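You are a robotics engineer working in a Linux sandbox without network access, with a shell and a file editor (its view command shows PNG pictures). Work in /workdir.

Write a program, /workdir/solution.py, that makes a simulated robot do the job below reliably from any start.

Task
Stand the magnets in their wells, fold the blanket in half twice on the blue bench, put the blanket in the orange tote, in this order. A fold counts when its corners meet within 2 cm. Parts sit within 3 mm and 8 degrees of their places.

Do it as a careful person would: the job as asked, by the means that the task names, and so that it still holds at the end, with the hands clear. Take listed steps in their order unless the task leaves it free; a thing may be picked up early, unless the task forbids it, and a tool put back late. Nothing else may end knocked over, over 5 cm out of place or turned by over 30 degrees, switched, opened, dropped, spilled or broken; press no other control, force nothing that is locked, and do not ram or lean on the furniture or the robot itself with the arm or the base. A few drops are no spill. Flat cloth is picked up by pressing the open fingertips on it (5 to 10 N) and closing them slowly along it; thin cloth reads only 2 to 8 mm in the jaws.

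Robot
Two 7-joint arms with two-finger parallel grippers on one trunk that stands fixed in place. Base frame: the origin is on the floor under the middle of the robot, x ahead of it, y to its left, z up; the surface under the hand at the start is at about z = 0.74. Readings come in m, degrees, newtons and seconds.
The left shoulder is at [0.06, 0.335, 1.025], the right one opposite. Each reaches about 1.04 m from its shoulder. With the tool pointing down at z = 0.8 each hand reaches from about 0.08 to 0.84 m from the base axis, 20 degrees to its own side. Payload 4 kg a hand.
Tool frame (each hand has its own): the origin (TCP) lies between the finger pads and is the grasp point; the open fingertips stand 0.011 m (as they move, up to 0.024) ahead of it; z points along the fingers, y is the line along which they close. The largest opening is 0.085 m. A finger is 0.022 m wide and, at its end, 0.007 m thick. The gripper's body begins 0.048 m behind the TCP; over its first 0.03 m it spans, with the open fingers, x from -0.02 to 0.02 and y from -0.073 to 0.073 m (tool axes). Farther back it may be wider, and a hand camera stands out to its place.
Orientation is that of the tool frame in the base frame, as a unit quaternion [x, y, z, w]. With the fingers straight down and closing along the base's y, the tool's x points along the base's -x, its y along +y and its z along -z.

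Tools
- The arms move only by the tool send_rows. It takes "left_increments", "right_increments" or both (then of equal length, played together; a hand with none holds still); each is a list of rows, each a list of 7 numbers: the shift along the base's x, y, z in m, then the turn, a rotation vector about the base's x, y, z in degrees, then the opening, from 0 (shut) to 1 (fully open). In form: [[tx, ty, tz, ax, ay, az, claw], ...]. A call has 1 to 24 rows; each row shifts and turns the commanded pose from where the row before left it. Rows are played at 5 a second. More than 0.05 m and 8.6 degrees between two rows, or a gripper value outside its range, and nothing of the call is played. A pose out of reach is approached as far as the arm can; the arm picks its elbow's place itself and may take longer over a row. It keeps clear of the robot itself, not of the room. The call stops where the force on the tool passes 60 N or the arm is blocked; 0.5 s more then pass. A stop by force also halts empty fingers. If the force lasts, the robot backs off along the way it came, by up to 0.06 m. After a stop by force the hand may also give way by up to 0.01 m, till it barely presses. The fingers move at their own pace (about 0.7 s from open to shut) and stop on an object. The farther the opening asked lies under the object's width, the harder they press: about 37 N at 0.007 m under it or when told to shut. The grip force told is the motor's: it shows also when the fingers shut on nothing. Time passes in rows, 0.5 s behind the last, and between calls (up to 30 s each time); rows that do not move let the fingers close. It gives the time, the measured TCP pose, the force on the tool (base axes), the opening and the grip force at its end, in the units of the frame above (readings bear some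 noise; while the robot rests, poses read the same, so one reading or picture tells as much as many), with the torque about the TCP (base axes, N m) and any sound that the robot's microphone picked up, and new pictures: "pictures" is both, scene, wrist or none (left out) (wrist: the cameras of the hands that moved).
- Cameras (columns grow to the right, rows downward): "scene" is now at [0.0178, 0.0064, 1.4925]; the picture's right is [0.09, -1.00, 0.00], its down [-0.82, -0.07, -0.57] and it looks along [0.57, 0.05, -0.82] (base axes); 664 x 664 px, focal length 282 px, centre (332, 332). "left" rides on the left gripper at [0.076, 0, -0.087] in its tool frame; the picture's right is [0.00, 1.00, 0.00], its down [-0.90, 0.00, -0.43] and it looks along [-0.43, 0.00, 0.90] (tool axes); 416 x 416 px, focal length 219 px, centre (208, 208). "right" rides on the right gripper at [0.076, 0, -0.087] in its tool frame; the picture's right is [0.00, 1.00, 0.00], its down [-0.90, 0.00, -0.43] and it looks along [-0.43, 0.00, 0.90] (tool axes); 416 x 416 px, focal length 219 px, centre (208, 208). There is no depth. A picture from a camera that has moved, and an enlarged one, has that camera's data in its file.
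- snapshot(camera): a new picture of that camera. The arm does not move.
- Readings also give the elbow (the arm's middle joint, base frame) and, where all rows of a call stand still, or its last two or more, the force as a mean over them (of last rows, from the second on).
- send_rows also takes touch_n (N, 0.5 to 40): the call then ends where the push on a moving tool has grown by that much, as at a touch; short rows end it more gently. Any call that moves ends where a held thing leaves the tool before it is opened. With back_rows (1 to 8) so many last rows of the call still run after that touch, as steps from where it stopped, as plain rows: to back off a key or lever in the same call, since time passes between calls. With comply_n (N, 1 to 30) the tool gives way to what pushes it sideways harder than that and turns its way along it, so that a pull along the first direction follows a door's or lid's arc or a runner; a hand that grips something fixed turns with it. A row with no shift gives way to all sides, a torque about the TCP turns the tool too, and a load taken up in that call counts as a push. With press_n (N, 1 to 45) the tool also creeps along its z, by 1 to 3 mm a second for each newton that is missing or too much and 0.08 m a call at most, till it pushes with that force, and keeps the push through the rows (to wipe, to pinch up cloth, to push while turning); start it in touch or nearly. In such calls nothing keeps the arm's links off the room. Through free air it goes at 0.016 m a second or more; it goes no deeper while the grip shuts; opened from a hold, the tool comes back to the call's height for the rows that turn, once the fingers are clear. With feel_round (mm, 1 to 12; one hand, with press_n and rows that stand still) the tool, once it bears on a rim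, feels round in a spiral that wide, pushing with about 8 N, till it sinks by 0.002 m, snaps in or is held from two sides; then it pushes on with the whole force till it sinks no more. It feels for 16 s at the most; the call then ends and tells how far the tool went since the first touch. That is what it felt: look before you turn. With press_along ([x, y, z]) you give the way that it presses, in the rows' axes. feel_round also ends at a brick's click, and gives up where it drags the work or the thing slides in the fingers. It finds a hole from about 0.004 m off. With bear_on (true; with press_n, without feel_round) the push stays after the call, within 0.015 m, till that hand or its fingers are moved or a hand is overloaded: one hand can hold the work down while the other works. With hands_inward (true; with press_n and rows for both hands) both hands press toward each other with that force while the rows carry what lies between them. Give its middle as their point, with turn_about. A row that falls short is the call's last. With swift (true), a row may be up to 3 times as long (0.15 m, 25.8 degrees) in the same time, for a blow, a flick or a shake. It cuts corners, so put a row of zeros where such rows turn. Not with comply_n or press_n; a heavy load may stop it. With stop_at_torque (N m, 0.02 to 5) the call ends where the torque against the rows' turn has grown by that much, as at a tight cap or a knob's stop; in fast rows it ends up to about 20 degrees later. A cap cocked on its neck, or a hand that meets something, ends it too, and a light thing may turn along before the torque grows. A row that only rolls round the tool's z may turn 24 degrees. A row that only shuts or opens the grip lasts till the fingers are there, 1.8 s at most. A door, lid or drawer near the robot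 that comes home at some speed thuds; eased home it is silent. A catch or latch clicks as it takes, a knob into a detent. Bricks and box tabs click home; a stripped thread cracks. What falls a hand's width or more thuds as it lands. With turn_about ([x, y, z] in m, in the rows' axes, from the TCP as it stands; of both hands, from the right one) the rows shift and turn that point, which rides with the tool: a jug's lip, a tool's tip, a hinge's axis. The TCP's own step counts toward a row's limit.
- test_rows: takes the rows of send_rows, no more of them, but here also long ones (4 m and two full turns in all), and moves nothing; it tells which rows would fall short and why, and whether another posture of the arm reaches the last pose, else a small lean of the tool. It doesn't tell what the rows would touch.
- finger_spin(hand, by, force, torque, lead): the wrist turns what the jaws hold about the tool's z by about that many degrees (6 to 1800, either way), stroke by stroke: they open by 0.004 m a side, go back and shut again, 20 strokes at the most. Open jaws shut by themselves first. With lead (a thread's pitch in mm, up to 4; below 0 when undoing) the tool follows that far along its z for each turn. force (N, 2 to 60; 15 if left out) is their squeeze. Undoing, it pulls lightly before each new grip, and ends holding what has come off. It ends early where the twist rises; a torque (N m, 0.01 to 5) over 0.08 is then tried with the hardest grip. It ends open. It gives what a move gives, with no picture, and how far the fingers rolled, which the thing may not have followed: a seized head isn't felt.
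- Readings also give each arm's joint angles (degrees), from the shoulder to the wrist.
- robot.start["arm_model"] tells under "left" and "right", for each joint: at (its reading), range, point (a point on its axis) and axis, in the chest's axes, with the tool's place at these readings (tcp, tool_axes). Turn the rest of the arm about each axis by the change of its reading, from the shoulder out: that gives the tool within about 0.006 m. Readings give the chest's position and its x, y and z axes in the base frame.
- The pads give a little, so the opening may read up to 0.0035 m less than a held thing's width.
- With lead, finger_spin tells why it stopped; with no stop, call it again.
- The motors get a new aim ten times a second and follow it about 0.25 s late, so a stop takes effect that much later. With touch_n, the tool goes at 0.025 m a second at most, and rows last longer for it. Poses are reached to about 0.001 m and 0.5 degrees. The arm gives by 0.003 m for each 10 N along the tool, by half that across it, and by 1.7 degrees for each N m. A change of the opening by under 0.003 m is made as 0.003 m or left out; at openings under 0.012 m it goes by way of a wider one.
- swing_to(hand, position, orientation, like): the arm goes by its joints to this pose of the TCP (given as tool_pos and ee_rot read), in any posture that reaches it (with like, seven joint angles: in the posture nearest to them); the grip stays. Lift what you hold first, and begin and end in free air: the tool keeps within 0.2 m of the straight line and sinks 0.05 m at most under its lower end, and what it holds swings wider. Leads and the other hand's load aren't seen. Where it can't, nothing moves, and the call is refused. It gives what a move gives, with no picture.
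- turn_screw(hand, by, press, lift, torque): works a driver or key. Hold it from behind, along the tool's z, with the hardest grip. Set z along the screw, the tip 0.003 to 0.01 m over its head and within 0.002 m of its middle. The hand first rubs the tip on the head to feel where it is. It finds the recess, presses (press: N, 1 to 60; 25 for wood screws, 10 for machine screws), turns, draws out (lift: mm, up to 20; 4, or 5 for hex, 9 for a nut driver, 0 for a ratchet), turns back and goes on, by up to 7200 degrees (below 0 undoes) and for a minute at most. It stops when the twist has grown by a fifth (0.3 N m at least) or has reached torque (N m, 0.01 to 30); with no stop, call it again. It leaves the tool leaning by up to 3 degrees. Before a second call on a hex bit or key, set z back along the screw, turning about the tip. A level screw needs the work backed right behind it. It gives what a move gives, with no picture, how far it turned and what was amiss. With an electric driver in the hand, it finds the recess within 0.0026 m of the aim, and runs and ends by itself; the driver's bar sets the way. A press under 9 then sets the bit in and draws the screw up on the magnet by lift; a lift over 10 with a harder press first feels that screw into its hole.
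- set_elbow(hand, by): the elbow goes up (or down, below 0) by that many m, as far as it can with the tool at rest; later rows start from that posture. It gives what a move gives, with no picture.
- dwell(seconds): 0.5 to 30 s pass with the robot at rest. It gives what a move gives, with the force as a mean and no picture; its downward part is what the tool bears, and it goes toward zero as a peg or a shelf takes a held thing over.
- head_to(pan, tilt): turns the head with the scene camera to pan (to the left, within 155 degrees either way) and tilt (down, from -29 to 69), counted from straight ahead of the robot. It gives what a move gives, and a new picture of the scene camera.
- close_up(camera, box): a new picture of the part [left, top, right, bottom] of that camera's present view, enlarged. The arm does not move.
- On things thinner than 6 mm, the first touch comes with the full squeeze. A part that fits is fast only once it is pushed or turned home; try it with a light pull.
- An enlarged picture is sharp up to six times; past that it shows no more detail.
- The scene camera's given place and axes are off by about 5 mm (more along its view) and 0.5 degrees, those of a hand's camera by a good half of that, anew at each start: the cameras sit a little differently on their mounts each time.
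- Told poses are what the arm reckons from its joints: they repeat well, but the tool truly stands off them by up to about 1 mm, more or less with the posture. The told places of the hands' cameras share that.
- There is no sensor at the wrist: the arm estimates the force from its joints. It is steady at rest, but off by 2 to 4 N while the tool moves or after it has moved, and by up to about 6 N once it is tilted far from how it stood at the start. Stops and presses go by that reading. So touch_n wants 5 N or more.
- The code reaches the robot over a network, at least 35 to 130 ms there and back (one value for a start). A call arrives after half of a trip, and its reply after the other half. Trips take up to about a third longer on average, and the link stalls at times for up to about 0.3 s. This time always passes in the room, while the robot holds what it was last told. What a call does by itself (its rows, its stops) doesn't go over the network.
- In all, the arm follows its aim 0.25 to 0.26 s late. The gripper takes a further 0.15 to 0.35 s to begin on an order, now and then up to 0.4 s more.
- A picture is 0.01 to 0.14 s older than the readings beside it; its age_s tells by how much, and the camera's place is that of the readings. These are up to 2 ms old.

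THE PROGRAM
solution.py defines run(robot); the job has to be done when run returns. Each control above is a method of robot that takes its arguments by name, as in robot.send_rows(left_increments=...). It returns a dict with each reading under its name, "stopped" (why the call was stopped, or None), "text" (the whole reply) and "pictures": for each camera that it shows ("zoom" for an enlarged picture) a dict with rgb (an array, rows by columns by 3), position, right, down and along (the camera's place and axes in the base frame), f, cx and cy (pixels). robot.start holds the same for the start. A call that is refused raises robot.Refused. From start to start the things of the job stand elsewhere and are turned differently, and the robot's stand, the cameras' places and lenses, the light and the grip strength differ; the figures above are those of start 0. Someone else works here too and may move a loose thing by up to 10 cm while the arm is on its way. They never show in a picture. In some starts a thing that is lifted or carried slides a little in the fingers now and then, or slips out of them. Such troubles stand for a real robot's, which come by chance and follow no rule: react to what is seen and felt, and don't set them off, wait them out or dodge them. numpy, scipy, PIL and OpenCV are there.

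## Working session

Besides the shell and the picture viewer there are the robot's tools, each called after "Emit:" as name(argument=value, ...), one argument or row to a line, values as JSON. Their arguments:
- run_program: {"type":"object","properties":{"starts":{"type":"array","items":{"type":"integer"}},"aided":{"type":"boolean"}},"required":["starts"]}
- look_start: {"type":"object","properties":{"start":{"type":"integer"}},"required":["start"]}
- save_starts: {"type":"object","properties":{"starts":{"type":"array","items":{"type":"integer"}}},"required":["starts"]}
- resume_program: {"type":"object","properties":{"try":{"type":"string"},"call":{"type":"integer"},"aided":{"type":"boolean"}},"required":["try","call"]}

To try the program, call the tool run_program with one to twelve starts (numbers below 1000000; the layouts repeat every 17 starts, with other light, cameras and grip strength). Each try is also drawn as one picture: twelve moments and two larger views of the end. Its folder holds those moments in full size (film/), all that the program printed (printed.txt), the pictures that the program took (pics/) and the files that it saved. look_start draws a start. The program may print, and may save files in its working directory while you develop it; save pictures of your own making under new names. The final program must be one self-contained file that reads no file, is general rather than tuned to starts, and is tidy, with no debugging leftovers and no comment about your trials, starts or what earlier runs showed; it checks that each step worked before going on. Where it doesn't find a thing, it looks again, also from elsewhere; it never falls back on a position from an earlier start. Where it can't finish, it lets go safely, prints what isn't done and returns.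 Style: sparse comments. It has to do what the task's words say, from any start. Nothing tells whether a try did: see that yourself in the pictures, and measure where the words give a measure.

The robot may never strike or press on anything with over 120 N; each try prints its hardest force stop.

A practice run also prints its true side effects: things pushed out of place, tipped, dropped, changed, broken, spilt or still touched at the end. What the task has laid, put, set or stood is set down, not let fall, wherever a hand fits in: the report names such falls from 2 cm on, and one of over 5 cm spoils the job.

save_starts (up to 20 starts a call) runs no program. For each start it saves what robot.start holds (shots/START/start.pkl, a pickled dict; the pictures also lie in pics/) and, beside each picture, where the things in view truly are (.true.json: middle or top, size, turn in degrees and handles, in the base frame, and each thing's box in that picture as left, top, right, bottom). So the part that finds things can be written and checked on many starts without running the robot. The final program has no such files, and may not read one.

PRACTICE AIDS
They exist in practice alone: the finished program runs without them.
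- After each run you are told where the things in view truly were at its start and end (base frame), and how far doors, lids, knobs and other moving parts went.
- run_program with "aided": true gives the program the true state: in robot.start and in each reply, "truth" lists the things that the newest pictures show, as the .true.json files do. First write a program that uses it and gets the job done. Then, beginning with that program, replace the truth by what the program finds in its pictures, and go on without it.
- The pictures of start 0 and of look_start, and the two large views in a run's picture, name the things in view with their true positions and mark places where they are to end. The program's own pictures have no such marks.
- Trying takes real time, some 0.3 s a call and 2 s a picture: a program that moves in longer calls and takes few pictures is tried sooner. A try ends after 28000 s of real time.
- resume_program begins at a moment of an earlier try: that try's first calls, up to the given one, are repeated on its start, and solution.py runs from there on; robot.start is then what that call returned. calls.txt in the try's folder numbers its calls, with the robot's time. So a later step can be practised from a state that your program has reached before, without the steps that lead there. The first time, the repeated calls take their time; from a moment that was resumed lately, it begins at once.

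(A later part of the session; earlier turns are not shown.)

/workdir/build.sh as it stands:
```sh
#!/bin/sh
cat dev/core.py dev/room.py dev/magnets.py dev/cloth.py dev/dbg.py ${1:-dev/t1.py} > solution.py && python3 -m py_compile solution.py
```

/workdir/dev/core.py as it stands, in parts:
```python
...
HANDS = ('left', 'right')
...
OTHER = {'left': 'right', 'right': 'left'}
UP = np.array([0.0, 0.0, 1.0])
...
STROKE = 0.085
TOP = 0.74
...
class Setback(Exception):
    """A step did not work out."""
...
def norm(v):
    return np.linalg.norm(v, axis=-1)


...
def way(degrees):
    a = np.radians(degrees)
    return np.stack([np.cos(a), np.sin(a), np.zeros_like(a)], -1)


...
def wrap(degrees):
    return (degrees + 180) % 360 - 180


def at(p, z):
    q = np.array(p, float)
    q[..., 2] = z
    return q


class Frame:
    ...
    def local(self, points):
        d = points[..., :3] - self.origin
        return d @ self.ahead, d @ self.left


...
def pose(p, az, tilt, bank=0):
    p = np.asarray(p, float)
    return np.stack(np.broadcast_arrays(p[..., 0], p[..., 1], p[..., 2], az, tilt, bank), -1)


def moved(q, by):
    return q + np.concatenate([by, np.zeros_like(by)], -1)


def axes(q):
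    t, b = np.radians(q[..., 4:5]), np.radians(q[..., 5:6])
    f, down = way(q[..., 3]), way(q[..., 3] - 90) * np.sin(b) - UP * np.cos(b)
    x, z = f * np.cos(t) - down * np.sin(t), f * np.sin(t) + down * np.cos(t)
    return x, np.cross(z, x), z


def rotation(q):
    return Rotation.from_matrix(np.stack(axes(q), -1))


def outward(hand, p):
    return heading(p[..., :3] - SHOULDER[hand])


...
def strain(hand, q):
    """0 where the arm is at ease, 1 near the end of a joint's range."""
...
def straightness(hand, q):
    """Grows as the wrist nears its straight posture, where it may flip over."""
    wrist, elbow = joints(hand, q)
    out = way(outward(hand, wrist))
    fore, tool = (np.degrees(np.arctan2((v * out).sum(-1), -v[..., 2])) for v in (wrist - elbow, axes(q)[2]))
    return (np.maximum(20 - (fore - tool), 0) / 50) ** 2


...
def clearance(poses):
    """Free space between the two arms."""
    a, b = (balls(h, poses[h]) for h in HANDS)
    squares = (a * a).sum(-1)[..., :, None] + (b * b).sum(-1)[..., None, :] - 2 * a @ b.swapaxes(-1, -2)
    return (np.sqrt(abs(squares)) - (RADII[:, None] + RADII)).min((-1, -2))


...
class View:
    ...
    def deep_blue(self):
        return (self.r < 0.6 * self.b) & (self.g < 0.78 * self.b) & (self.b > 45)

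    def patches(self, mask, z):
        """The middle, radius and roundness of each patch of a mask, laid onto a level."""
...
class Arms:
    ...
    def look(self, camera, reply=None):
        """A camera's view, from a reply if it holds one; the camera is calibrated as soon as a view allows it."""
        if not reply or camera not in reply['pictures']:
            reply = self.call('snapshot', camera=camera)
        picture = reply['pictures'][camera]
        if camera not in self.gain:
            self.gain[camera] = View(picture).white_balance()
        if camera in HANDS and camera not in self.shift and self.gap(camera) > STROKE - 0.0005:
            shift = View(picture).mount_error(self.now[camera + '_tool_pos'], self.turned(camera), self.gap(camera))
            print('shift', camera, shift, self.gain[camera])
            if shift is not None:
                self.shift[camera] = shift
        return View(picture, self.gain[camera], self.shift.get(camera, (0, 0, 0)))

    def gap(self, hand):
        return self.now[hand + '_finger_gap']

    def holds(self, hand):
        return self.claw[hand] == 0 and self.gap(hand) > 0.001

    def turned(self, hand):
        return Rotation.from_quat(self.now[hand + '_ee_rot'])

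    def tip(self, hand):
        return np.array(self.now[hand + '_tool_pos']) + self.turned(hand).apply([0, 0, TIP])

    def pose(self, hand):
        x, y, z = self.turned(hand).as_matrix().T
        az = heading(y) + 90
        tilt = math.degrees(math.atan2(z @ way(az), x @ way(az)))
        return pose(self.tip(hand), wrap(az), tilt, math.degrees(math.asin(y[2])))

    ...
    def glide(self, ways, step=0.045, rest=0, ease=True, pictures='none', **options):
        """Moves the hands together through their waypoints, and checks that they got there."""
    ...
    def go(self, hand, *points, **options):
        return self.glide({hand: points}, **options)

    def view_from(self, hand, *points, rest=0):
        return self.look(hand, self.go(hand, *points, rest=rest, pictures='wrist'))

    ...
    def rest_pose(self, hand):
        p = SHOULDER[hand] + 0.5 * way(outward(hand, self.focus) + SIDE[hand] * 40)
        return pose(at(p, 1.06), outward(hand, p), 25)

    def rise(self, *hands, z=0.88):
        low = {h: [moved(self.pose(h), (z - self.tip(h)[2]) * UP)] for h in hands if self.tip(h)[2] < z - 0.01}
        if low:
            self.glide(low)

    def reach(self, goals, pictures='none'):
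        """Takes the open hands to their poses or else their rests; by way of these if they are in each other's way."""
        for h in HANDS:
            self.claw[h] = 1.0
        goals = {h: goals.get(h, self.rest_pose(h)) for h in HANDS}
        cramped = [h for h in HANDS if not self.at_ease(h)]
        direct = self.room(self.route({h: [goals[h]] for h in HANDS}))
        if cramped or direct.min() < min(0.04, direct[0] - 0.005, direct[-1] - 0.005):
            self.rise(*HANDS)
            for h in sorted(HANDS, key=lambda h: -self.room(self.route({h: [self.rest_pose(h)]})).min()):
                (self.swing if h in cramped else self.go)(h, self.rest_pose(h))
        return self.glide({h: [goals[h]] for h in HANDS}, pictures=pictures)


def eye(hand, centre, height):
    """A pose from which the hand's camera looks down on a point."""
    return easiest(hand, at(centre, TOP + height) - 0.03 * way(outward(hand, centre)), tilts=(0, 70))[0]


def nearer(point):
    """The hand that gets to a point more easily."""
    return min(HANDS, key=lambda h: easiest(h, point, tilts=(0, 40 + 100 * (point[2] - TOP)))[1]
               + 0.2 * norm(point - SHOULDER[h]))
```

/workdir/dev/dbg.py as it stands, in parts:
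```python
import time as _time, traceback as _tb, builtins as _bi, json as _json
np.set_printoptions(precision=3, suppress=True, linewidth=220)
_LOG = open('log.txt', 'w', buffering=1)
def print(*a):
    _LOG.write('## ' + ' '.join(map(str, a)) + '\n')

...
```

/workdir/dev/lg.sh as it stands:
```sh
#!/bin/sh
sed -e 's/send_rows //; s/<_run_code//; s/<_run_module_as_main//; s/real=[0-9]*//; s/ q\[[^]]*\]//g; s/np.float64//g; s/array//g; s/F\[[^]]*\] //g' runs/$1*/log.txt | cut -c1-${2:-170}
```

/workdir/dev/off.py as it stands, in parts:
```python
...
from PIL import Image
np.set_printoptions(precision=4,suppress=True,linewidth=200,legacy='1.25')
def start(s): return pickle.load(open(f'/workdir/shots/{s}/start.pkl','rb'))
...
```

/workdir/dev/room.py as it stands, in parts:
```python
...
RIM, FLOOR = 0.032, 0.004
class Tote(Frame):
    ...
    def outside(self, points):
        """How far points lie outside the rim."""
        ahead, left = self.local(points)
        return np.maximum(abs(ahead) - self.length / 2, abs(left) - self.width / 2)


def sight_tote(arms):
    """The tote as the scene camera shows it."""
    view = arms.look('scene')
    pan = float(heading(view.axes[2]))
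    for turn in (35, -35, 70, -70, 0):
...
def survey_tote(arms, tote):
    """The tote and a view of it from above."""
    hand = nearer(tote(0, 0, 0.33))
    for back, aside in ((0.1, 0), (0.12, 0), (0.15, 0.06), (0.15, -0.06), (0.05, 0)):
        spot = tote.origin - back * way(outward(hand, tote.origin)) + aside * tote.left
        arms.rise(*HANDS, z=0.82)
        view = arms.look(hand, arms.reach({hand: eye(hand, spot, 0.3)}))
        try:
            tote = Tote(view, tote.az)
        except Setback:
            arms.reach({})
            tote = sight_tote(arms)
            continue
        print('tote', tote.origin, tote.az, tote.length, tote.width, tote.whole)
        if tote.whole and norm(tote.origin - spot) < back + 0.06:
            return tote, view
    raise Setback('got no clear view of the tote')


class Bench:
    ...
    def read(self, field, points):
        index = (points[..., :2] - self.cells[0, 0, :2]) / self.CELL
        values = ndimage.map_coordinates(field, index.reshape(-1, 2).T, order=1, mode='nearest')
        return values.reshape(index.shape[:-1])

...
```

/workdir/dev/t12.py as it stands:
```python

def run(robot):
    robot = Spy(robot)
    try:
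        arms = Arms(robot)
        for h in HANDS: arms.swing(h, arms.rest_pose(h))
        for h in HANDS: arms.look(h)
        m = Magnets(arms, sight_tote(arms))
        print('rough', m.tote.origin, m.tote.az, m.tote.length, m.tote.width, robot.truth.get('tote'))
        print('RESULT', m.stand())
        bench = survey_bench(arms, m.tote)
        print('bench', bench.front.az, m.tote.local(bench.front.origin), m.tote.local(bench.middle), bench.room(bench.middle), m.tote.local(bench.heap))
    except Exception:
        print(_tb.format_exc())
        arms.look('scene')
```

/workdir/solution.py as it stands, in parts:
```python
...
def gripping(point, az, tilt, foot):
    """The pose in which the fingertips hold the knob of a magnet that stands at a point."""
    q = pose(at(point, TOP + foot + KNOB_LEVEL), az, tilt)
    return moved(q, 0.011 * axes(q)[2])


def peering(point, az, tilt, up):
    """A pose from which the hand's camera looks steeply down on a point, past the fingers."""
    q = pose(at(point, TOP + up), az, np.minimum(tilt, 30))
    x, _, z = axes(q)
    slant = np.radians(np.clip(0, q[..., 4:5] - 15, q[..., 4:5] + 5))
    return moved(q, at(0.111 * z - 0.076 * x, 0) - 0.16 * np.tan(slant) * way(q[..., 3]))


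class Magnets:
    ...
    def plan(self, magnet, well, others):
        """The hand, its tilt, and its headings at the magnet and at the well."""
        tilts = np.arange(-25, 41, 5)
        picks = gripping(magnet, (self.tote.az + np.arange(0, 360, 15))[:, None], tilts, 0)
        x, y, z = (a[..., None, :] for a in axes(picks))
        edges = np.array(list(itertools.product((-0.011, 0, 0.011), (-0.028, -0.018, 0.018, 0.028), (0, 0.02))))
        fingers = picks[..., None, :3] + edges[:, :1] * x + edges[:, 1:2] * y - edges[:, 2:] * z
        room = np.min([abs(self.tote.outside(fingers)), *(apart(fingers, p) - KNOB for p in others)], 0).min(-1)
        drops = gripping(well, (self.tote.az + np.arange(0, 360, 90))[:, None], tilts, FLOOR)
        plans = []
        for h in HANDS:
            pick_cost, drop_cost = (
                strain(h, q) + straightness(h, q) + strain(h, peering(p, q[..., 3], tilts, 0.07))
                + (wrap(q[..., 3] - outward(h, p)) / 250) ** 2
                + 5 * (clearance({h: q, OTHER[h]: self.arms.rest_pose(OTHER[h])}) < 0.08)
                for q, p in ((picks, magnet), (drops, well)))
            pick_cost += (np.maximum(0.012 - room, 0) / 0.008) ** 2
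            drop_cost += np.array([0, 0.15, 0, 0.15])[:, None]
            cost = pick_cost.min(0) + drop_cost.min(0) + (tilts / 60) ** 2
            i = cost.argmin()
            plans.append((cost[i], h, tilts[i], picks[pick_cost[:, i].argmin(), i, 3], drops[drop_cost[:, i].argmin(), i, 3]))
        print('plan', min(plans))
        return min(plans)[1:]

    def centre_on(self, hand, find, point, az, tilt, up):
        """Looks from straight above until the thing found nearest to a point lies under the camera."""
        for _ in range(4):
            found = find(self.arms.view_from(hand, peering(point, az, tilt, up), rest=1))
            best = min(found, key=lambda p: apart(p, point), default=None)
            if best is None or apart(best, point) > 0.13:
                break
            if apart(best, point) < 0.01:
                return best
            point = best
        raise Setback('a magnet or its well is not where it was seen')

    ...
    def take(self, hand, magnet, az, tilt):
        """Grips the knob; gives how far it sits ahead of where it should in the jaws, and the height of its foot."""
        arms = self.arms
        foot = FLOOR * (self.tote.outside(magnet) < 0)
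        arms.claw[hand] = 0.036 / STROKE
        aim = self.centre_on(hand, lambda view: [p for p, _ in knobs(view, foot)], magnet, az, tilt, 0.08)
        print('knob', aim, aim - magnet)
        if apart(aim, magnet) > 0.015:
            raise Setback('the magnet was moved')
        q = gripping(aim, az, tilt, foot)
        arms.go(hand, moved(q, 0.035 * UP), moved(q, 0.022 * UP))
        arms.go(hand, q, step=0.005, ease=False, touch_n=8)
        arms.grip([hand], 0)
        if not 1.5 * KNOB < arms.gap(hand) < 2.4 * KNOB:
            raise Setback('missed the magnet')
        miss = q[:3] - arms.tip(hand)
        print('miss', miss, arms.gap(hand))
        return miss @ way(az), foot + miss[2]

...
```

```bash
cd /workdir; cat > dev/magnets.py <<'E'


# ---------------------------------------------------------------- the magnets

KNOB, KNOB_LEVEL, WELL, WELL_DEPTH, WELL_LEVEL = 0.011, 0.029, 0.017, 0.01, 0.011
CARRY = 0.047


def knobs(view, foot=0.0):
    return [p for p, radius, _ in view.patches(view.deep_blue(), TOP + foot + KNOB_LEVEL)
            if 0.65 * KNOB < radius < 1.6 * KNOB]


def wells(view):
    red = view.r - (view.g + view.b) / 2
    floors = (view.r > 1.2 * view.g) & (red > 15) & (red > 0.45 * ndimage.maximum_filter(red, 7))
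    return [p for p, radius, roundness in view.patches(floors, TOP + WELL_LEVEL)
            if 0.75 * WELL < radius < 1.2 * WELL and roundness > 0.75]


def apart(a, b):
    return norm((a - b)[..., :2])


def gripping(point, az, tilt, foot):
    """The pose in which the fingertips hold the knob of a magnet that stands at a point."""
    q = pose(at(point, TOP + foot + KNOB_LEVEL), az, tilt)
    return moved(q, 0.011 * axes(q)[2])


def peering(point, az, tilt, up):
    """A pose from which the hand's camera looks steeply down on a point, past the fingers."""
    q = pose(at(point, TOP + up), az, np.minimum(tilt, 30))
    x, _, z = axes(q)
    slant = np.radians(np.clip(0, q[..., 4:5] - 15, q[..., 4:5] + 8))
    return moved(q, at(0.111 * z - 0.076 * x, 0) - 0.15 * np.tan(slant) * way(q[..., 3]))


class Magnets:
    def __init__(self, arms, tote):
        self.arms, self.tote = arms, tote
        self.seats = []

    def loose(self, view):
        """The magnets in view that have not been stood in a well."""
        return [p for p in knobs(view) if self.tote.outside(p) < 0.25
                and all(apart(p, self.tote(*seat)) > 0.01 for seat in self.seats)]

    def survey(self):
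        """The loose magnets and the empty wells."""
        self.tote, view = survey_tote(self.arms, self.tote)
        self.seats = [seat for seat in self.seats if any(apart(p, self.tote(*seat)) < 0.006 for p in knobs(view, FLOOR))]
        print('survey', len(self.seats), np.array(self.loose(view)).ravel(), len(wells(view)))
        return self.loose(view), [p for p in wells(view) if self.tote.outside(p) < -WELL]

    def search(self):
        """Looks for loose magnets all round the tote."""
        for ahead, left in ((0.2, 0), (-0.25, 0), (0, -0.25), (0, 0.3), (0.25, -0.2), (0.25, 0.3)):
            spot = self.tote(ahead, left, 0.3)
            hand = nearer(spot)
            q = eye(hand, spot, 0.3)
            if strain(hand, q) < 1:
                view = self.arms.view_at(hand, q)
                loose = [p for p in self.loose(view) if self.tote.outside(p) > 0]
                if loose:
                    return loose
        return []

    def plan(self, magnet, well, others):
        """The hand, its tilt, and its headings at the magnet and at the well."""
        tilts = np.arange(-25, 41, 5)
        picks = gripping(magnet, (self.tote.az + np.arange(0, 360, 15))[:, None], tilts, 0)
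        x, y, z = (a[..., None, :] for a in axes(picks))
        edges = np.array(list(itertools.product((-0.011, 0, 0.011), (-0.028, -0.018, 0.018, 0.028), (0, 0.02))))
        fingers = picks[..., None, :3] + edges[:, :1] * x + edges[:, 1:2] * y - edges[:, 2:] * z
        walls = [abs(self.tote.outside(fingers)), abs(self.tote.local(fingers)[0] - self.tote.divider(well))
                 + np.maximum(self.tote.outside(fingers), 0)]
        room = np.min(walls + [apart(fingers, p) - KNOB for p in others], 0).min(-1)
        drops = gripping(well, (self.tote.az + np.arange(0, 360, 90))[:, None], tilts, FLOOR)
        plans = []
        for h in HANDS:
            pick_cost, drop_cost = (
                strain(h, q) + straightness(h, q) + strain(h, peering(p, q[..., 3], tilts, 0.07))
                + (wrap(q[..., 3] - outward(h, p)) / 250) ** 2
                + 5 * (clearance({h: q, OTHER[h]: self.arms.rest_pose(OTHER[h])}) < 0.08)
                for q, p in ((picks, magnet), (drops, well)))
            pick_cost += (np.maximum(0.012 - room, 0) / 0.008) ** 2
            drop_cost += np.array([0, 0.15, 0, 0.15])[:, None]
            cost = pick_cost.min(0) + drop_cost.min(0) + (tilts / 45) ** 2
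            i = cost.argmin()
            plans.append((cost[i], h, tilts[i], picks[pick_cost[:, i].argmin(), i, 3], drops[drop_cost[:, i].argmin(), i, 3]))
        print('plan', min(plans))
        return min(plans)[1:]

    def calibrate(self, hand):
        for spot in (self.tote(0.1, 0.25), self.tote(0.05), self.tote(0, 0.2), self.tote(0.3, 0.2)):
            if hand not in self.arms.shift:
                self.arms.view_at(hand, eye(hand, spot, 0.1))

    def centre_on(self, hand, find, point, az, tilt, up):
        """Looks from close above, until the thing found nearest to a point lies under the camera."""
        for _ in range(4):
            found = find(self.arms.view_from(hand, peering(point, az, tilt, up), rest=2))
            best = min(found, key=lambda p: apart(p, point), default=None)
            if best is None or apart(best, point) > 0.13:
                break
            if apart(best, point) < 0.012:
                return best
            point = best
        raise Setback('a magnet or its well is not where it was seen')

    def take(self, hand, magnet, az, tilt):
        """Grips the knob; gives the hand's pose there, and how far the knob sits ahead of its due place."""
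        arms = self.arms
        foot = FLOOR * (self.tote.outside(magnet) < 0)
        arms.claw[hand] = (0.031 if foot else 0.036) / STROKE
        aim = self.centre_on(hand, lambda view: knobs(view, foot), magnet, az, tilt, 0.08)
        print('knob', aim, aim - magnet)
        if apart(aim, magnet) > 0.02:
            raise Setback('the magnet was moved')
        q = gripping(aim, az, tilt, foot)
        arms.go(hand, moved(q, 0.035 * UP), moved(q, 0.024 * UP))
        arms.go(hand, q, step=0.005, ease=False, touch_n=8)
        if arms.tip(hand)[2] > q[2] + 0.012:
            raise Setback('something is in the way of the fingers')
        arms.grip([hand], 0)
        if not 1.5 * KNOB < arms.gap(hand) < 2.4 * KNOB:
            raise Setback('missed the magnet')
        print('miss', q[:3] - arms.tip(hand), arms.gap(hand))
        return moved(arms.pose(hand), -foot * UP), (q[:3] - arms.tip(hand)) @ way(az)

    def lower(self, hand, q):
        """Comes down toward a pose until the magnet bears on something; gives the height that is left."""
        self.arms.go(hand, moved(q, -0.008 * UP), step=0.002, ease=False, touch_n=7)
        if not self.arms.holds(hand):
            raise Setback('the magnet slipped out')
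        return self.arms.tip(hand)[2] - q[2]

    def put(self, hand, well, az, tilt, grip, ahead):
        """Lowers the held magnet into a well, trying round the aim if it lands on the rim."""
        arms = self.arms
        arms.go(hand, moved(grip, CARRY * UP), step=0.03)
        well = self.centre_on(hand, wells, well, az, tilt, grip[2] + CARRY - TOP)
        q = gripping(well - ahead * way(az), az, tilt, 0)
        q[2] = grip[2] + FLOOR
        approach = [moved(q, (CARRY - FLOOR) * UP)]
        for offset in (np.zeros(3), *0.0017 * way(az + np.array([0, 180, 60, 240, 120, 300]))):
            arms.go(hand, *approach, moved(q, offset + (WELL_DEPTH + 0.005) * UP), step=0.025, rest=1)
            height = self.lower(hand, moved(q, offset))
            print('well', well, 'height', height, q[:3] - arms.tip(hand))
            if height < 0.7 * WELL_DEPTH:
                self.seats.append(self.tote.local(well))
                return
            approach = []
        raise Setback('the magnet did not go into its well')

    def move(self, magnet, well, others):
        arms = self.arms
        hand, tilt, pick_az, drop_az = self.plan(magnet, well, others)
        self.calibrate(hand)
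        arms.reach({hand: peering(magnet, pick_az, tilt, 0.14)})
        grip = None
        try:
            grip, ahead = self.take(hand, magnet, pick_az, tilt)
            self.put(hand, well, drop_az, tilt, grip, ahead)
        except Setback as setback:
            print('setback', setback)
            if grip is not None and arms.holds(hand):
                arms.rise(hand, z=grip[2] + CARRY)
                arms.go(hand, moved(grip, CARRY * UP), moved(grip, 0.025 * UP))
                self.lower(hand, grip)
        finally:
            arms.grip([hand], 0.031)
            arms.rise(hand, z=TOP + 0.08)

    def stand(self):
        """Stands the magnets in the wells; tells whether all wells are full."""
        for _ in range(16):
            loose, empty = self.survey()
            empty = empty or [p for p in loose if self.tote.outside(p) < 0]
            if self.seats and not empty:
                return True
            loose = loose or self.search()
            if not loose or not empty:
                break
            magnet = min(loose, key=self.tote.outside)
            others = [p for p in loose if p is not magnet] + [self.tote(*seat) for seat in self.seats]
            self.move(magnet, max(empty, key=lambda p: apart(p, magnet)), others)
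        return False
E
python3 - <<'E'
s=open('/workdir/dev/core.py').read()
s=s.replace("if camera in HANDS and camera not in self.shift and self.gap(camera) > STROKE - 0.0005:","if camera in HANDS and camera not in self.shift and reply is self.now and self.gap(camera) > STROKE - 0.0005:")
s=s.replace('''        return self.glide({h: [goals[h]] for h in HANDS}, pictures=pictures)
''','''        moving = [h for h in HANDS if norm(self.tip(h) - goals[h][:3]) > 0.005 or self.gap(h) < STROKE - 0.003
                  or (self.turned(h).inv() * rotation(goals[h])).magnitude() > 0.03]
        return self.glide({h: [goals[h]] for h in moving or HANDS}, pictures=pictures)

    def view_at(self, hand, q):
        return self.look(hand, self.reach({hand: q}, 'wrist'))
''')
open('/workdir/dev/core.py','w').write(s)
s=open('/workdir/dev/room.py').read()
s=s.replace("view = arms.look(hand, arms.reach({hand: eye(hand, spot, 0.3)}))","view = arms.view_at(hand, eye(hand, spot, 0.3))")
s=s.replace('''        return np.maximum(abs(ahead) - self.length / 2, abs(left) - self.width / 2)
''','''        return np.maximum(abs(ahead) - self.length / 2, abs(left) - self.width / 2)

    def divider(self, well):
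        """Where along the tote the wall behind the row of wells stands."""
        ahead = self.local(well)[0]
        return 2 * ahead - math.copysign(self.length / 2, ahead)
''')
s=s.replace("        arms.rise(*HANDS, z=0.82)\n","        arms.rise(*HANDS, z=TOP + 0.08)\n")
open('/workdir/dev/room.py','w').write(s)
s=open('/workdir/dev/dbg.py').read()
s=s.replace("precision=3","precision=4").replace("linewidth=220)","linewidth=220, legacy='1.25')")
open('/workdir/dev/dbg.py','w').write(s)
E
./build.sh dev/t12.py
```

```text
(no output)
```

Emit:
run_program(
  starts=[21,26,18,24,25,32],
  aided=true,
)

```text
start 21: the program ran to its end; ended at 147 s after 70 calls; force stops 0; side effects: none; picture: runs/039_start21/film.png
truly, at the start (base frame, m): magnet middle [0.118, -0.632, 0.757], turned -135.0 degrees; magnet middle [0.089, -0.683, 0.757], turned 15.0 degrees; magnet middle [0.174, -0.711, 0.757], turned -128.0 degrees; magnet middle [0.056, -0.618, 0.757], turned 143.0 degrees; magnet middle [0.293, -0.823, 0.757], turned 54.0 degrees; blanket middle [0.622, -0.399, 0.764], its own corners [[0.52, -0.291, 0.741], [0.562, -0.413, 0.741], [0.712, -0.373, 0.751], [0.617, -0.429, 0.775]], 20% lying open; blue bench top [0.749, -0.347, 0.74], turned 45.0 degrees; orange tote top [0.341, -0.645, 0.744], turned -135.0 degrees; small wire spool middle [0.015, -0.833, 0.769], turned -135.0 degrees; spool washer middle [0.124, -0.88, 0.745], turned -135.0 degrees; fire grate middle [0.764, 0.014, 0.752], turned -45.0 degrees; tote middle [0.322, -0.626, 0.756], turned -135.0 degrees; brake disc middle [0.071, -0.933, 0.745], turned -135.0 degrees
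truly, at the end (base frame, m): magnet middle [0.283, -0.46, 0.761], turned -60.0 degrees; magnet middle [0.158, -0.584, 0.761], turned 60.0 degrees; magnet middle [0.22, -0.522, 0.761], turned -98.0 degrees; magnet middle [0.189, -0.553, 0.761], turned -172.0 degrees; magnet middle [0.251, -0.491, 0.761], turned 24.0 degrees; blanket middle [0.622, -0.399, 0.764], its own corners [[0.52, -0.291, 0.741], [0.562, -0.413, 0.741], [0.712, -0.373, 0.751], [0.617, -0.429, 0.775]], 20% lying open; blue bench top [0.749, -0.347, 0.74], turned 45.0 degrees; orange tote top [0.341, -0.645, 0.744], turned -135.0 degrees; tote middle [0.322, -0.625, 0.756], turned -135.0 degrees; spool washer middle [0.124, -0.88, 0.745], turned -135.0 degrees; fire grate middle [0.764, 0.014, 0.752], turned -45.0 degrees

start 26: the program ran to its end; ended at 157 s after 72 calls; force stops 0; side effects: none; picture: runs/039_start26/film.png
truly, at the start (base frame, m): magnet middle [0.514, -0.682, 0.757], turned -70.0 degrees; magnet middle [0.336, -0.682, 0.757], turned 54.0 degrees; magnet middle [0.782, -0.639, 0.757], turned -75.0 degrees; magnet middle [0.451, -0.679, 0.757], turned 142.0 degrees; magnet middle [0.697, -0.604, 0.757], turned -121.0 degrees; blanket middle [0.542, -0.132, 0.761], its own corners [[0.39, -0.113, 0.741], [0.503, -0.157, 0.741], [0.607, -0.084, 0.741], [0.527, -0.178, 0.744]], 23% lying open; blue bench top [0.575, -0.016, 0.74], turned 90.0 degrees; orange tote top [0.497, -0.515, 0.744], turned -90.0 degrees; tote middle [0.47, -0.515, 0.756], turned -90.0 degrees; spool washer middle [0.51, -0.835, 0.745], turned -90.0 degrees; small wire spool middle [0.4, -0.878, 0.769], turned -90.0 degrees; fire grate middle [0.33, 0.25, 0.752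], turned 0.0 degrees; firebrick liner middle [0.59, 0.224, 0.803], turned -90.0 degrees; flue top middle [0.45, 0.247, 0.75], turned -90.0 degrees; brake disc middle [0.51, -0.91, 0.745], turned -90.0 degrees; firebrick liner middle [0.59, 0.276, 0.803], turned -90.0 degrees
truly, at the end (base frame, m): magnet middle [0.323, -0.513, 0.761], turned 5.0 degrees; magnet middle [0.323, -0.557, 0.761], turned 99.0 degrees; magnet middle [0.322, -0.601, 0.761], turned -44.0 degrees; magnet middle [0.325, -0.425, 0.761], turned -174.0 degrees; magnet middle [0.324, -0.469, 0.761], turned 14.0 degrees; blanket middle [0.542, -0.132, 0.761], its own corners [[0.39, -0.113, 0.741], [0.503, -0.157, 0.741], [0.607, -0.084, 0.741], [0.527, -0.178, 0.744]], 23% lying open; blue bench top [0.575, -0.016, 0.74], turned 90.0 degrees; orange tote top [0.497, -0.514, 0.744], turned -90.0 degrees; firebrick liner middle [0.59, 0.276, 0.803], turned -90.0 degrees; firebrick liner middle [0.59, 0.224, 0.803], turned -90.0 degrees; window plate middle [0.55, 0.556, 0.801], turned 0.0 degrees; leaflet middle [0.774, 0.425, 0.873], turned -90.0 degrees; burner foot plate middle [0.475, 0.425, 0.746], turned -90.0 degrees; liner comb middle [0.59, 0.25, 0.752], turned -90.0 degrees; plain plate middle [0.55, 0.592, 0.801], turned 0.0 degrees; flue top middle [0.45, 0.247, 0.75], turned -90.0 degrees

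start 18: the program ran to its end; ended at 150 s after 70 calls; force stops 0; side effects: none; picture: runs/039_start18/film.png
truly, at the start (base frame, m): magnet middle [0.575, -0.422, 0.757], turned 58.0 degrees; magnet middle [0.352, -0.42, 0.757], turned 84.0 degrees; magnet middle [0.464, -0.437, 0.757], turned -59.0 degrees; magnet middle [0.646, -0.451, 0.757], turned -143.0 degrees; magnet middle [0.78, -0.303, 0.757], turned -150.0 degrees; blanket middle [0.621, 0.149, 0.76], its own corners [[0.463, 0.176, 0.741], [0.582, 0.106, 0.741], [0.682, 0.225, 0.746], [0.626, 0.102, 0.741]], 23% lying open; blue bench top [0.625, 0.234, 0.74], turned 90.0 degrees; orange tote top [0.548, -0.265, 0.744], turned -90.0 degrees; tote middle [0.52, -0.265, 0.756], turned -90.0 degrees; small wire spool middle [0.45, -0.628, 0.769], turned -90.0 degrees; spool washer middle [0.56, -0.585, 0.745], turned -90.0 degrees
truly, at the end (base frame, m): magnet middle [0.375, -0.217, 0.761], turned 73.0 degrees; magnet middle [0.376, -0.173, 0.761], turned 84.0 degrees; magnet middle [0.375, -0.261, 0.761], turned -44.0 degrees; magnet middle [0.374, -0.305, 0.761], turned -68.0 degrees; magnet middle [0.373, -0.349, 0.761], turned 120.0 degrees; blanket middle [0.621, 0.149, 0.76], its own corners [[0.463, 0.176, 0.741], [0.582, 0.106, 0.741], [0.682, 0.225, 0.746], [0.626, 0.102, 0.741]], 23% lying open; blue bench top [0.625, 0.234, 0.74], turned 90.0 degrees; orange tote top [0.547, -0.263, 0.744], turned -91.0 degrees; firebrick liner middle [0.64, 0.474, 0.803], turned -90.0 degrees; small wire spool middle [0.45, -0.628, 0.769], turned -90.0 degrees; spool washer middle [0.56, -0.585, 0.745], turned -90.0 degrees; firebrick liner middle [0.64, 0.526,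 0.803], turned -90.0 degrees; brake disc middle [0.56, -0.66, 0.745], turned -90.0 degrees; flue top middle [0.5, 0.497, 0.75], turned -90.0 degrees; liner comb middle [0.64, 0.5, 0.752], turned -90.0 degrees; brake spring middle [0.61, -0.725, 0.75], turned -90.0 degrees

start 24: the program ran to its end; ended at 153 s after 73 calls; force stops 0; side effects: none; picture: runs/039_start24/film.png
truly, at the start (base frame, m): magnet middle [0.383, -0.619, 0.757], turned -81.0 degrees; magnet middle [0.45, -0.63, 0.757], turned -93.0 degrees; magnet middle [0.521, -0.64, 0.757], turned -110.0 degrees; magnet middle [0.626, -0.65, 0.757], turned 128.0 degrees; magnet middle [0.79, -0.636, 0.757], turned 82.0 degrees; blanket middle [0.647, -0.033, 0.764], its own corners [[0.502, -0.005, 0.741], [0.597, -0.084, 0.741], [0.716, 0.001, 0.743], [0.658, -0.047, 0.776]], 22% lying open; blue bench top [0.625, 0.034, 0.74], turned 90.0 degrees; orange tote top [0.547, -0.465, 0.744], turned -90.0 degrees; tote middle [0.52, -0.465, 0.756], turned -90.0 degrees; spool washer middle [0.56, -0.785, 0.745], turned -90.0 degrees; small wire spool middle [0.45, -0.828, 0.769], turned -90.0 degrees; brake disc middle [0.56, -0.86, 0.745], turned -90.0 degrees; brake spring middle [0.61, -0.925, 0.75], turned -90.0 degrees
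truly, at the end (base frame, m): magnet middle [0.375, -0.373, 0.761], turned -22.0 degrees; magnet middle [0.374, -0.417, 0.761], turned -64.0 degrees; magnet middle [0.374, -0.461, 0.761], turned -95.0 degrees; magnet middle [0.373, -0.505, 0.761], turned 67.0 degrees; magnet middle [0.372, -0.55, 0.761], turned 7.0 degrees; blanket middle [0.647, -0.033, 0.764], its own corners [[0.502, -0.005, 0.741], [0.597, -0.084, 0.741], [0.716, 0.001, 0.743], [0.658, -0.047, 0.776]], 22% lying open; blue bench top [0.625, 0.034, 0.74], turned 90.0 degrees; orange tote top [0.546, -0.463, 0.744], turned -91.0 degrees; firebrick liner middle [0.64, 0.326, 0.803], turned -90.0 degrees; firebrick liner middle [0.64, 0.274, 0.803], turned -90.0 degrees; window plate middle [0.6, 0.606, 0.801], turned 0.0 degrees; burner foot plate middle [0.525, 0.475, 0.746], turned -90.0 degrees; tote middle [0.519, -0.463, 0.756], turned -91.0 degrees; flue top middle [0.5, 0.297, 0.75], turned -90.0 degrees; liner comb middle [0.64, 0.3, 0.752], turned -90.0 degrees; plain plate middle [0.6, 0.642, 0.801], turned 0.0 degrees

start 25: the program ran to its end; ended at 299 s after 150 calls; force stops 0; side effects: none; picture: runs/039_start25/film.png
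truly, at the start (base frame, m): magnet middle [0.466, -0.245, 0.757], turned -49.0 degrees; magnet middle [0.56, -0.252, 0.757], turned -161.0 degrees; magnet middle [0.727, -0.239, 0.757], turned -22.0 degrees; magnet middle [0.932, -0.246, 0.757], turned -86.0 degrees; magnet middle [0.658, -0.237, 0.757], turned -147.0 degrees; blanket middle [0.606, 0.395, 0.762], its own corners [[0.47, 0.332, 0.741], [0.601, 0.355, 0.741], [0.602, 0.498, 0.741], [0.636, 0.362, 0.774]], 22% lying open; orange tote top [0.648, -0.065, 0.744], turned -90.0 degrees; small wire spool middle [0.55, -0.428, 0.769], turned -90.0 degrees; tote middle [0.62, -0.065, 0.756], turned -90.0 degrees; spool washer middle [0.66, -0.385, 0.745], turned -90.0 degrees; brake disc middle [0.66, -0.46, 0.745], turned -90.0 degrees
truly, at the end (base frame, m): magnet middle [0.474, -0.063, 0.761], turned -63.0 degrees; magnet middle [0.564, -0.358, 0.754], turned 177.0 degrees; magnet middle [0.475, -0.019, 0.761], turned -37.0 degrees; magnet middle [0.473, -0.108, 0.761], turned 6.0 degrees; magnet middle [0.474, 0.025, 0.761], turned -156.0 degrees; blanket middle [0.606, 0.395, 0.762], its own corners [[0.47, 0.332, 0.741], [0.601, 0.355, 0.741], [0.602, 0.498, 0.741], [0.636, 0.362, 0.774]], 22% lying open; blue bench top [0.725, 0.434, 0.74], turned 90.0 degrees; orange tote top [0.647, -0.064, 0.744], turned -90.0 degrees; small wire spool middle [0.55, -0.428, 0.769], turned -90.0 degrees; spool washer middle [0.66, -0.385, 0.745], turned -90.0 degrees; tote middle [0.619, -0.064, 0.756], turned -90.0 degrees; brake disc middle [0.66, -0.46, 0.745], turned -90.0 degrees; firebrick liner middle [0.74, 0.674, 0.803], turned -90.0 degrees; fire grate middle [0.48, 0.7, 0.752], turned 0.0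 degrees; flue top middle [0.6, 0.697, 0.75], turned -90.0 degrees

start 32: the program ran to its end; ended at 182 s after 86 calls; force stops 0; side effects: none; picture: runs/039_start32/film.png
truly, at the start (base frame, m): magnet middle [0.505, -0.431, 0.757], turned -141.0 degrees; magnet middle [0.909, -0.352, 0.757], turned -84.0 degrees; magnet middle [0.585, -0.427, 0.757], turned -69.0 degrees; magnet middle [0.679, -0.433, 0.757], turned -93.0 degrees; magnet middle [0.749, -0.461, 0.757], turned -172.0 degrees; blanket middle [0.624, 0.162, 0.761], its own corners [[0.487, 0.107, 0.741], [0.625, 0.114, 0.741], [0.644, 0.267, 0.752], [0.639, 0.113, 0.741]], 22% lying open; blue bench top [0.725, 0.234, 0.74], turned 90.0 degrees; orange tote top [0.648, -0.265, 0.744], turned -90.0 degrees; small wire spool middle [0.55, -0.628, 0.769], turned -90.0 degrees; spool washer middle [0.66, -0.585, 0.745], turned -90.0 degrees; tote middle [0.62, -0.265, 0.756], turned -90.0 degrees; brake disc middle [0.66, -0.66, 0.745], turned -90.0 degrees; brake spring middle [0.71, -0.725, 0.75], turned -90.0 degrees; wing nut middle [0.71, -0.795, 0.75], turned -90.0 degrees
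truly, at the end (base frame, m): magnet middle [0.474, -0.218, 0.761], turned -125.0 degrees; magnet middle [0.474, -0.351, 0.761], turned -173.0 degrees; magnet middle [0.475, -0.174, 0.761], turned -54.0 degrees; magnet middle [0.474, -0.262, 0.761], turned -79.0 degrees; magnet middle [0.474, -0.307, 0.761], turned -68.0 degrees; blanket middle [0.624, 0.162, 0.761], its own corners [[0.487, 0.107, 0.741], [0.625, 0.114, 0.741], [0.644, 0.267, 0.752], [0.639, 0.113, 0.741]], 22% lying open; blue bench top [0.725, 0.234, 0.74], turned 90.0 degrees; orange tote top [0.647, -0.264, 0.744], turned -90.0 degrees; small wire spool middle [0.55, -0.628, 0.769], turned -90.0 degrees; firebrick liner middle [0.74, 0.474, 0.803], turned -90.0 degrees; fire grate middle [0.48, 0.5, 0.752], turned 0.0 degrees; flue top middle [0.6, 0.497, 0.75], turned -90.0 degrees; firebrick liner middle [0.74, 0.526, 0.803], turned -90.0 degrees; spool washer middle [0.66, -0.585, 0.745], turned -90.0 degrees; brake disc middle [0.66, -0.66, 0.745], turned -90.0 degrees; liner comb middle [0.74, 0.5, 0.752], turned -90.0 degrees
```

```bash
cd /workdir; for d in runs/039_start*; do echo == $d; grep -E '^## (well|setback|plan|shift right \[|RESULT|bench|Trace)|Error|Setback|left the|slip' $d/log.txt | cut -c1-150; done
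```

```text
== runs/039_start18
## plan (0.2136587526750634, 'right', -20, 0.24753753840922954, 0.24753753840922954)
## shift right [-0.0022  0.0023  0.0023] [0.9431 1.     1.0567]
## well [ 0.3753 -0.1764  0.751 ] height -5.1808526726926374e-05 [0.0005 0.0001 0.0001]
## plan (0.12196192007582453, 'right', -15, 344.7359924316406, -0.26400756835937855)
## well [ 0.3747 -0.2172  0.751 ] height -0.00010639597998218786 [ 0.0002 -0.0006  0.0001]
## plan (0.14680242769188184, 'right', -15, 344.7899856567383, -0.2100143432617223)
## well [ 0.3743 -0.2614  0.751 ] height -2.2287966839340534e-05 [-0.0004 -0.0002  0.    ]
## plan (0.26520585658404777, 'right', -15, 284.7691192626953, -0.23088073730469105)
## well [ 0.3739 -0.305   0.751 ] height 5.354733789708632e-06 [ 0.0003 -0.     -0.    ]
## plan (0.5687767602330693, 'right', 15, -0.34944152832031605, 269.6505584716797)
## well [ 0.3734 -0.3488  0.751 ] height 0.00029636261034304834 [-0.0004 -0.0002 -0.0003]
## RESULT True
## bench 0.20632545366655108 (-0.20470684618235577, 0.3791230996925152) (0.11618697252884504, 0.4144064433989895) 0.2953686296920484 (0.12143716961297
== runs/039_start21
## plan (0.4392887703415163, 'right', -25, 239.98384094238284, -45.016159057617166)
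## shift right [-0.0036 -0.0003 -0.0025] [0.9501 1.     1.0195]
## well [ 0.2813 -0.4607  0.751 ] height 0.000416878152340705 [-0.      0.0003 -0.0004]
## plan (0.4850143221488893, 'right', -25, -15.41836929321287, -45.41836929321287)
## well [ 0.2519 -0.4887  0.751 ] height 0.00011595359801652716 [-0.0002  0.     -0.0001]
## plan (0.45348429238852517, 'right', -25, 284.4048614501953, -45.595138549804666)
## well [ 0.2208 -0.5199  0.751 ] height 0.00012188933324230877 [-0.0005 -0.     -0.0001]
## plan (0.4166984525713969, 'right', -25, 269.57281494140625, -45.42718505859373)
## well [ 0.1898 -0.5508  0.751 ] height 0.0001389417120933878 [ 0.0002  0.0003 -0.0001]
## plan (0.3622214851237092, 'right', -25, 269.4535827636719, -45.546417236328104)
## well [ 0.1584 -0.5818  0.751 ] height 4.033310868389872e-05 [ 0.     -0.0004 -0.    ]
## RESULT True
## bench -44.59968839743908 (-0.20885307593917593, 0.46323874638444434) (0.10071407696040705, 0.40216955547283045) 0.28829923276851527 (0.073573422495
== runs/039_start24
## plan (0.19140954314705416, 'right', -15, 300.516872048378, 0.5168720483779872)
## shift right [0.0011 0.0005 0.0067] [0.9827 1.     1.0172]
## well [ 0.3742 -0.3759  0.751 ] height 6.831318470090775e-05 [-0.0005  0.0001 -0.0001]
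## plan (0.14797839496482412, 'right', -15, 330.1228429451585, 0.12284294515847805)
## well [ 0.3738 -0.4168  0.751 ] height -7.409461687879482e-05 [-0.0005 -0.0005  0.0001]
## plan (0.12828040385643708, 'right', -15, 345.08435022830963, 0.0843502283096278)
## well [ 0.3738 -0.4607  0.751 ] height -0.00019619401904769074 [-0.0005  0.0003  0.0002]
## plan (0.26691176376967035, 'right', 5, 329.9930648803711, 269.9930648803711)
## well [ 0.3742 -0.5044  0.751 ] height -0.0007274561358042719 [-0.0004 -0.0007  0.0007]
## plan (0.920161427236501, 'right', 25, 345.0270416494459, 270.0270416494459)
## well [ 0.3728 -0.5476  0.751 ] height -0.0009673958295254304 [-0.0008  0.0004  0.001 ]
## RESULT True
## bench -0.3046014226658542 (-0.20987103048877287, 0.5180531296779013) (0.11586749522686975, 0.4109868310342744) 0.29648305996760876 (0.1355577975641
== runs/039_start25
## plan (0.02696937087046966, 'right', 0, 14.923759460449208, -0.07624053955079191)
## shift right [-0.0014  0.0025  0.0014] [0.9772 1.     0.9993]
## well [0.4743 0.0221 0.751 ] height 0.00010028808919049226 [ 0.     -0.     -0.0001]
## plan (0.06782368412456813, 'right', 5, 14.64832305908202, -0.3516769409179794)
## well [ 0.474 -0.02   0.751] height 0.000504664861121995 [-0.0007 -0.0006 -0.0005]
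## plan (0.018097531310824068, 'right', 0, 14.718109130859364, -0.28189086914063566)
## well [ 0.474 -0.064  0.751] height 0.00020004802048634307 [-0.0007  0.0001 -0.0002]
## plan (0.014046506128079152, 'right', 0, 14.586174011230458, -0.4138259887695419)
     > stopped in row 5 (right hand): the held thing left the tool; the commanded pose is now the measured one
## setback the magnet slipped out
## plan (0.014013380475744784, 'right', 0, -0.5876693725586044, -0.5876693725586044)
## setback missed the magnet
## plan (1.254236805002121, 'right', 40, -0.40991210937501066, 89.59008789062499)
## well [ 0.4733 -0.1082  0.751 ] height 0.000620570843335444 [ 0.0001  0.0001 -0.0006]
## plan (0.009405363387863947, 'right', 0, -0.3236007690429794, -0.3236007690429794)
## setback something is in the way of the fingers
## plan (0.009661673669451292, 'right', 0, -0.6093673706054794, -0.6093673706054794)
## setback something is in the way of the fingers
## plan (0.009375170684230162, 'right', 0, -0.3130722045898544, -0.3130722045898544)
     > stopped in row 1 (right hand): the held thing left the tool; the commanded pose is now the measured one
## setback missed the magnet
## plan (0.0095685101578495, 'right', 0, -0.4029159545898544, -0.4029159545898544)
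## setback something is in the way of the fingers
## plan (0.009542023651039086, 'right', 0, -0.3950271606445419, -0.3950271606445419)
## setback something is in the way of the fingers
## plan (0.009526093456356426, 'right', 0, -0.3777847290039169, -0.3777847290039169)
## setback something is in the way of the fingers
## plan (0.00955528745102782, 'right', 0, -0.3804855346679794, -0.3804855346679794)
## setback something is in the way of the fingers
## plan (0.009532560337453966, 'right', 0, -0.3714828491211044, -0.3714828491211044)
## setback something is in the way of the fingers
## plan (0.009577469981538267, 'right', 0, -0.40539550781251066, -0.40539550781251066)
## setback something is in the way of the fingers
## plan (0.009561114414954063, 'right', 0, -0.34826660156251066, -0.34826660156251066)
## setback something is in the way of the fingers
## RESULT False
## bench -0.16243990352222681 (-0.2084733981867956, 0.42456929006850286) (0.11711685915226129, 0.4115964710490808) 0.2973854183929071 (0.0045132824551
== runs/039_start26
## shift right [ 0.0001 -0.0013  0.004 ] [1.035  1.     0.9416]
## plan (0.32228014471491395, 'right', -20, 315.0587624795735, 0.05876247957348735)
## well [ 0.3246 -0.4269  0.751 ] height -0.00010321727325723895 [ 0.0002 -0.0004  0.0001]
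## plan (0.8160565984859137, 'right', -25, 224.46607208251953, -0.5339279174804696)
## well [ 0.3256 -0.4676  0.751 ] height 2.672544663528953e-05 [-0.      0.0001 -0.    ]
## plan (0.22982986905580993, 'right', -15, 284.5990905761719, -0.4009094238281259)
## well [ 0.3243 -0.5115  0.751 ] height -9.435410518032761e-05 [0.0003 0.0008 0.0001]
## plan (0.12868288589898766, 'right', -10, 314.55968475341797, -0.44031524658203214)
## well [ 0.3234 -0.5551  0.751 ] height -0.00020907903749611823 [ 0.0003 -0.0001  0.0002]
## plan (1.36694315183978, 'right', 20, 329.59204864501953, -0.40795135498046964)
## well [ 0.323  -0.5987  0.751 ] height -0.0007805816727701753 [0.0002 0.001  0.0008]
## RESULT True
## bench 0.24147489110103493 (-0.2026270792580792, 0.4975346733385944) (0.13040490258752574, 0.4039162416735399) 0.2894990612545717 (0.097167023709219
== runs/039_start32
## plan (0.006848362796326062, 'right', 0, 345.3947302997112, 0.3947302997112274)
## shift right [-0.0016  0.0016  0.0016] [1.0042 1.     0.9942]
## well [ 0.4747 -0.1761  0.751 ] height 9.995210713475977e-05 [-0.0006  0.0001 -0.0001]
## plan (0.003867025487069735, 'right', 0, 345.2168364226818, 0.21683642268180847)
## well [ 0.4745 -0.218   0.751 ] height 0.001000335957108578 [-0.0006  0.0002 -0.001 ]
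## plan (0.00247152144713935, 'right', 0, 345.2594991326332, 0.25949913263320923)
## well [ 0.4747 -0.2622  0.751 ] height -5.276452532676501e-07 [0.     0.0001 0.    ]
## plan (0.2665323917506405, 'right', 10, 345.244078040123, 0.24407804012298584)
## setback missed the magnet
## plan (0.4947117012797499, 'right', 20, 345.06432165950537, 90.06432165950537)
## well [ 0.4738 -0.3074  0.751 ] height 0.0001512357039439305 [-0.0009 -0.0003 -0.0002]
## plan (1.0807139238108259, 'right', 35, 0.13778094947338104, 270.1377809494734)
## well [ 0.4748 -0.3506  0.751 ] height 0.010171700565126729 [-0.0004 -0.0004 -0.0102]
## well [ 0.4748 -0.3506  0.751 ] height 0.00029492706641987 [ 0.0004  0.0016 -0.0003]
## RESULT True
## bench -0.05243388727325282 (-0.2115670156056561, 0.41799938445683255) (0.0789582233719935, 0.41488302712255526) 0.29004166377354884 (0.020286688789
```

```bash
cd /workdir; sh dev/lg.sh 039_start25 200 | grep -v '^     c' | sed -n '/^\[4[3-9]\]/,/^\[66\]/p' | head -70; ls runs/039_start25/pics | grep png | tr '\n' ' '
```

```text
[43] reach<view_at<survey_tote t=96.4  right | r [ 0.5013 -0.1223  1.0392] gap 0.0851 g0.1
## tote [ 0.6185 -0.0656  0.74  ] -0.4138259887695419 0.3448714315891266 0.22770561277866364 True
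## survey 3 [ 0.9256 -0.2472  0.769   0.5593 -0.2535  0.769 ] 2
## plan (0.014046506128079152, 'right', 0, 14.586174011230458, -0.4138259887695419)
[44] reach<move<stand t=98.7   | r [ 0.4862 -0.2725  0.8804] gap 0.0851 g0.0
[45] view_from<centre_on<take t=100.7  right | r [ 0.4851 -0.2729  0.8199] gap 0.036 g0.0
## knob [ 0.5599 -0.2525  0.769 ] [0.0006 0.001  0.    ]
[46] take<move<stand t=102.5   | r [ 0.5601 -0.2519  0.7819] gap 0.036 g0.1
[47] take<move<stand t=104.1   | r [ 0.5602 -0.2529  0.7576] gap 0.036 g0.0
[48] grip<take<move t=105.3   | r [ 0.5602 -0.2529  0.7579] gap 0.0216 g26.6
## miss [-0.0003  0.0004  0.0001] 0.0216
[49] put<move<stand t=106.8   | r [ 0.5609 -0.2532  0.8056] gap 0.0 g20.8
     > stopped in row 5 (right hand): the held thing left the tool; the commanded pose is now the measured one
[50] view_from<centre_on<put t=109.5  right | r [ 0.3969 -0.1079  0.8045] gap 0.0 g21.1
[51] put<move<stand t=111.9   | r [ 0.4739 -0.1081  0.7771] gap 0.0 g20.4
[52] lower<put<move t=114.9   | r [ 0.474  -0.1079  0.7542] gap 0.0 g20.7
## setback the magnet slipped out
[53] grip<move<stand t=116.3   | r [ 0.4741 -0.1079  0.7543] gap 0.0308 g0.1
[54] rise<move<stand t=117.9   | r [ 0.474  -0.1076  0.8207] gap 0.0308 g0.1
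[55] reach<view_at<survey_tote t=120.1  right | r [ 0.5013 -0.1222  1.0402] gap 0.0851 g0.1
## tote [ 0.6184 -0.0656  0.74  ] -0.5876693725586044 0.3445562422275543 0.22789961099624634 True
## survey 3 [ 0.9253 -0.2473  0.769   0.5653 -0.3042  0.769 ] 2
## plan (0.014013380475744784, 'right', 0, -0.5876693725586044, -0.5876693725586044)
[56] reach<move<stand t=122.6   | r [ 0.4892 -0.304   0.8792] gap 0.0851 g0.0
[57] view_from<centre_on<take t=124.8  right | r [ 0.4894 -0.3035  0.8195] gap 0.0364 g0.0
## knob [ 0.5672 -0.307   0.769 ] [ 0.0018 -0.0027 -0.    ]
[58] take<move<stand t=126.6   | r [ 0.567  -0.3066  0.782 ] gap 0.0364 g0.0
[59] take<move<stand t=128.3   | r [ 0.5682 -0.3067  0.7697] gap 0.0364 g0.6
     > stopped in row 5 (right hand): the force on the tool changed by as much as was asked; the commanded pose now lies on the row's line, as far along as the tool got
[60] grip<take<move t=129.7   | r [ 0.5676 -0.3067  0.7712] gap 0.0 g16.8
## setback missed the magnet
[61] grip<move<stand t=131.3   | r [ 0.5673 -0.307   0.7713] gap 0.0308 g0.1
[62] rise<move<stand t=132.9   | r [ 0.5674 -0.3072  0.8186] gap 0.0308 g0.1
[63] reach<view_at<survey_tote t=135.6  right | r [ 0.5012 -0.1214  1.0394] gap 0.0848 g0.1
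## tote [ 0.6187 -0.0656  0.74  ] -0.40991210937501066 0.34410586953163147 0.22809429466724396 True
## survey 3 [ 0.9256 -0.2471  0.769   0.5605 -0.324   0.769 ] 2
## plan (1.254236805002121, 'right', 40, -0.40991210937501066, 89.59008789062499)
[64] reach<move<stand t=138.8   | r [ 0.8752 -0.2477  0.8793] gap 0.0848 g0.0
[65] view_from<centre_on<take t=140.8  right | r [ 0.8748 -0.2467  0.8202] gap 0.036 g0.0
## knob [ 0.9315 -0.2475  0.769 ] [ 0.0059 -0.0004 -0.    ]
[66] take<move<stand t=142.5   | r [ 0.9386 -0.2476  0.7846] gap 0.036 g0.0
000_left.png 000_right.png 000_scene.png 005_left.png 006_right.png 007_scene.png 008_right.png 009_right.png 012_right.png 019_right.png 026_right.png 029_right.png 035_right.png 042_right.png 045_right.png 051_right.png 058_right.png 061_right.png 067_right.png 074_right.png 077_right.png 084_right.png 087_right.png 093_right.png 103_right.png 105_right.png 111_right.png 114_right.png 119_right.png 122_right.png 129_right.png 131_right.png 137_right.png 139_right.png 145_right.png 147_right.png 153_right.png 155_right.png 161_right.png 163_right.png 169_right.png 171_right.png 177_right.png 179_right.png 184_right.png 184_scene.png 185_left.png 
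```

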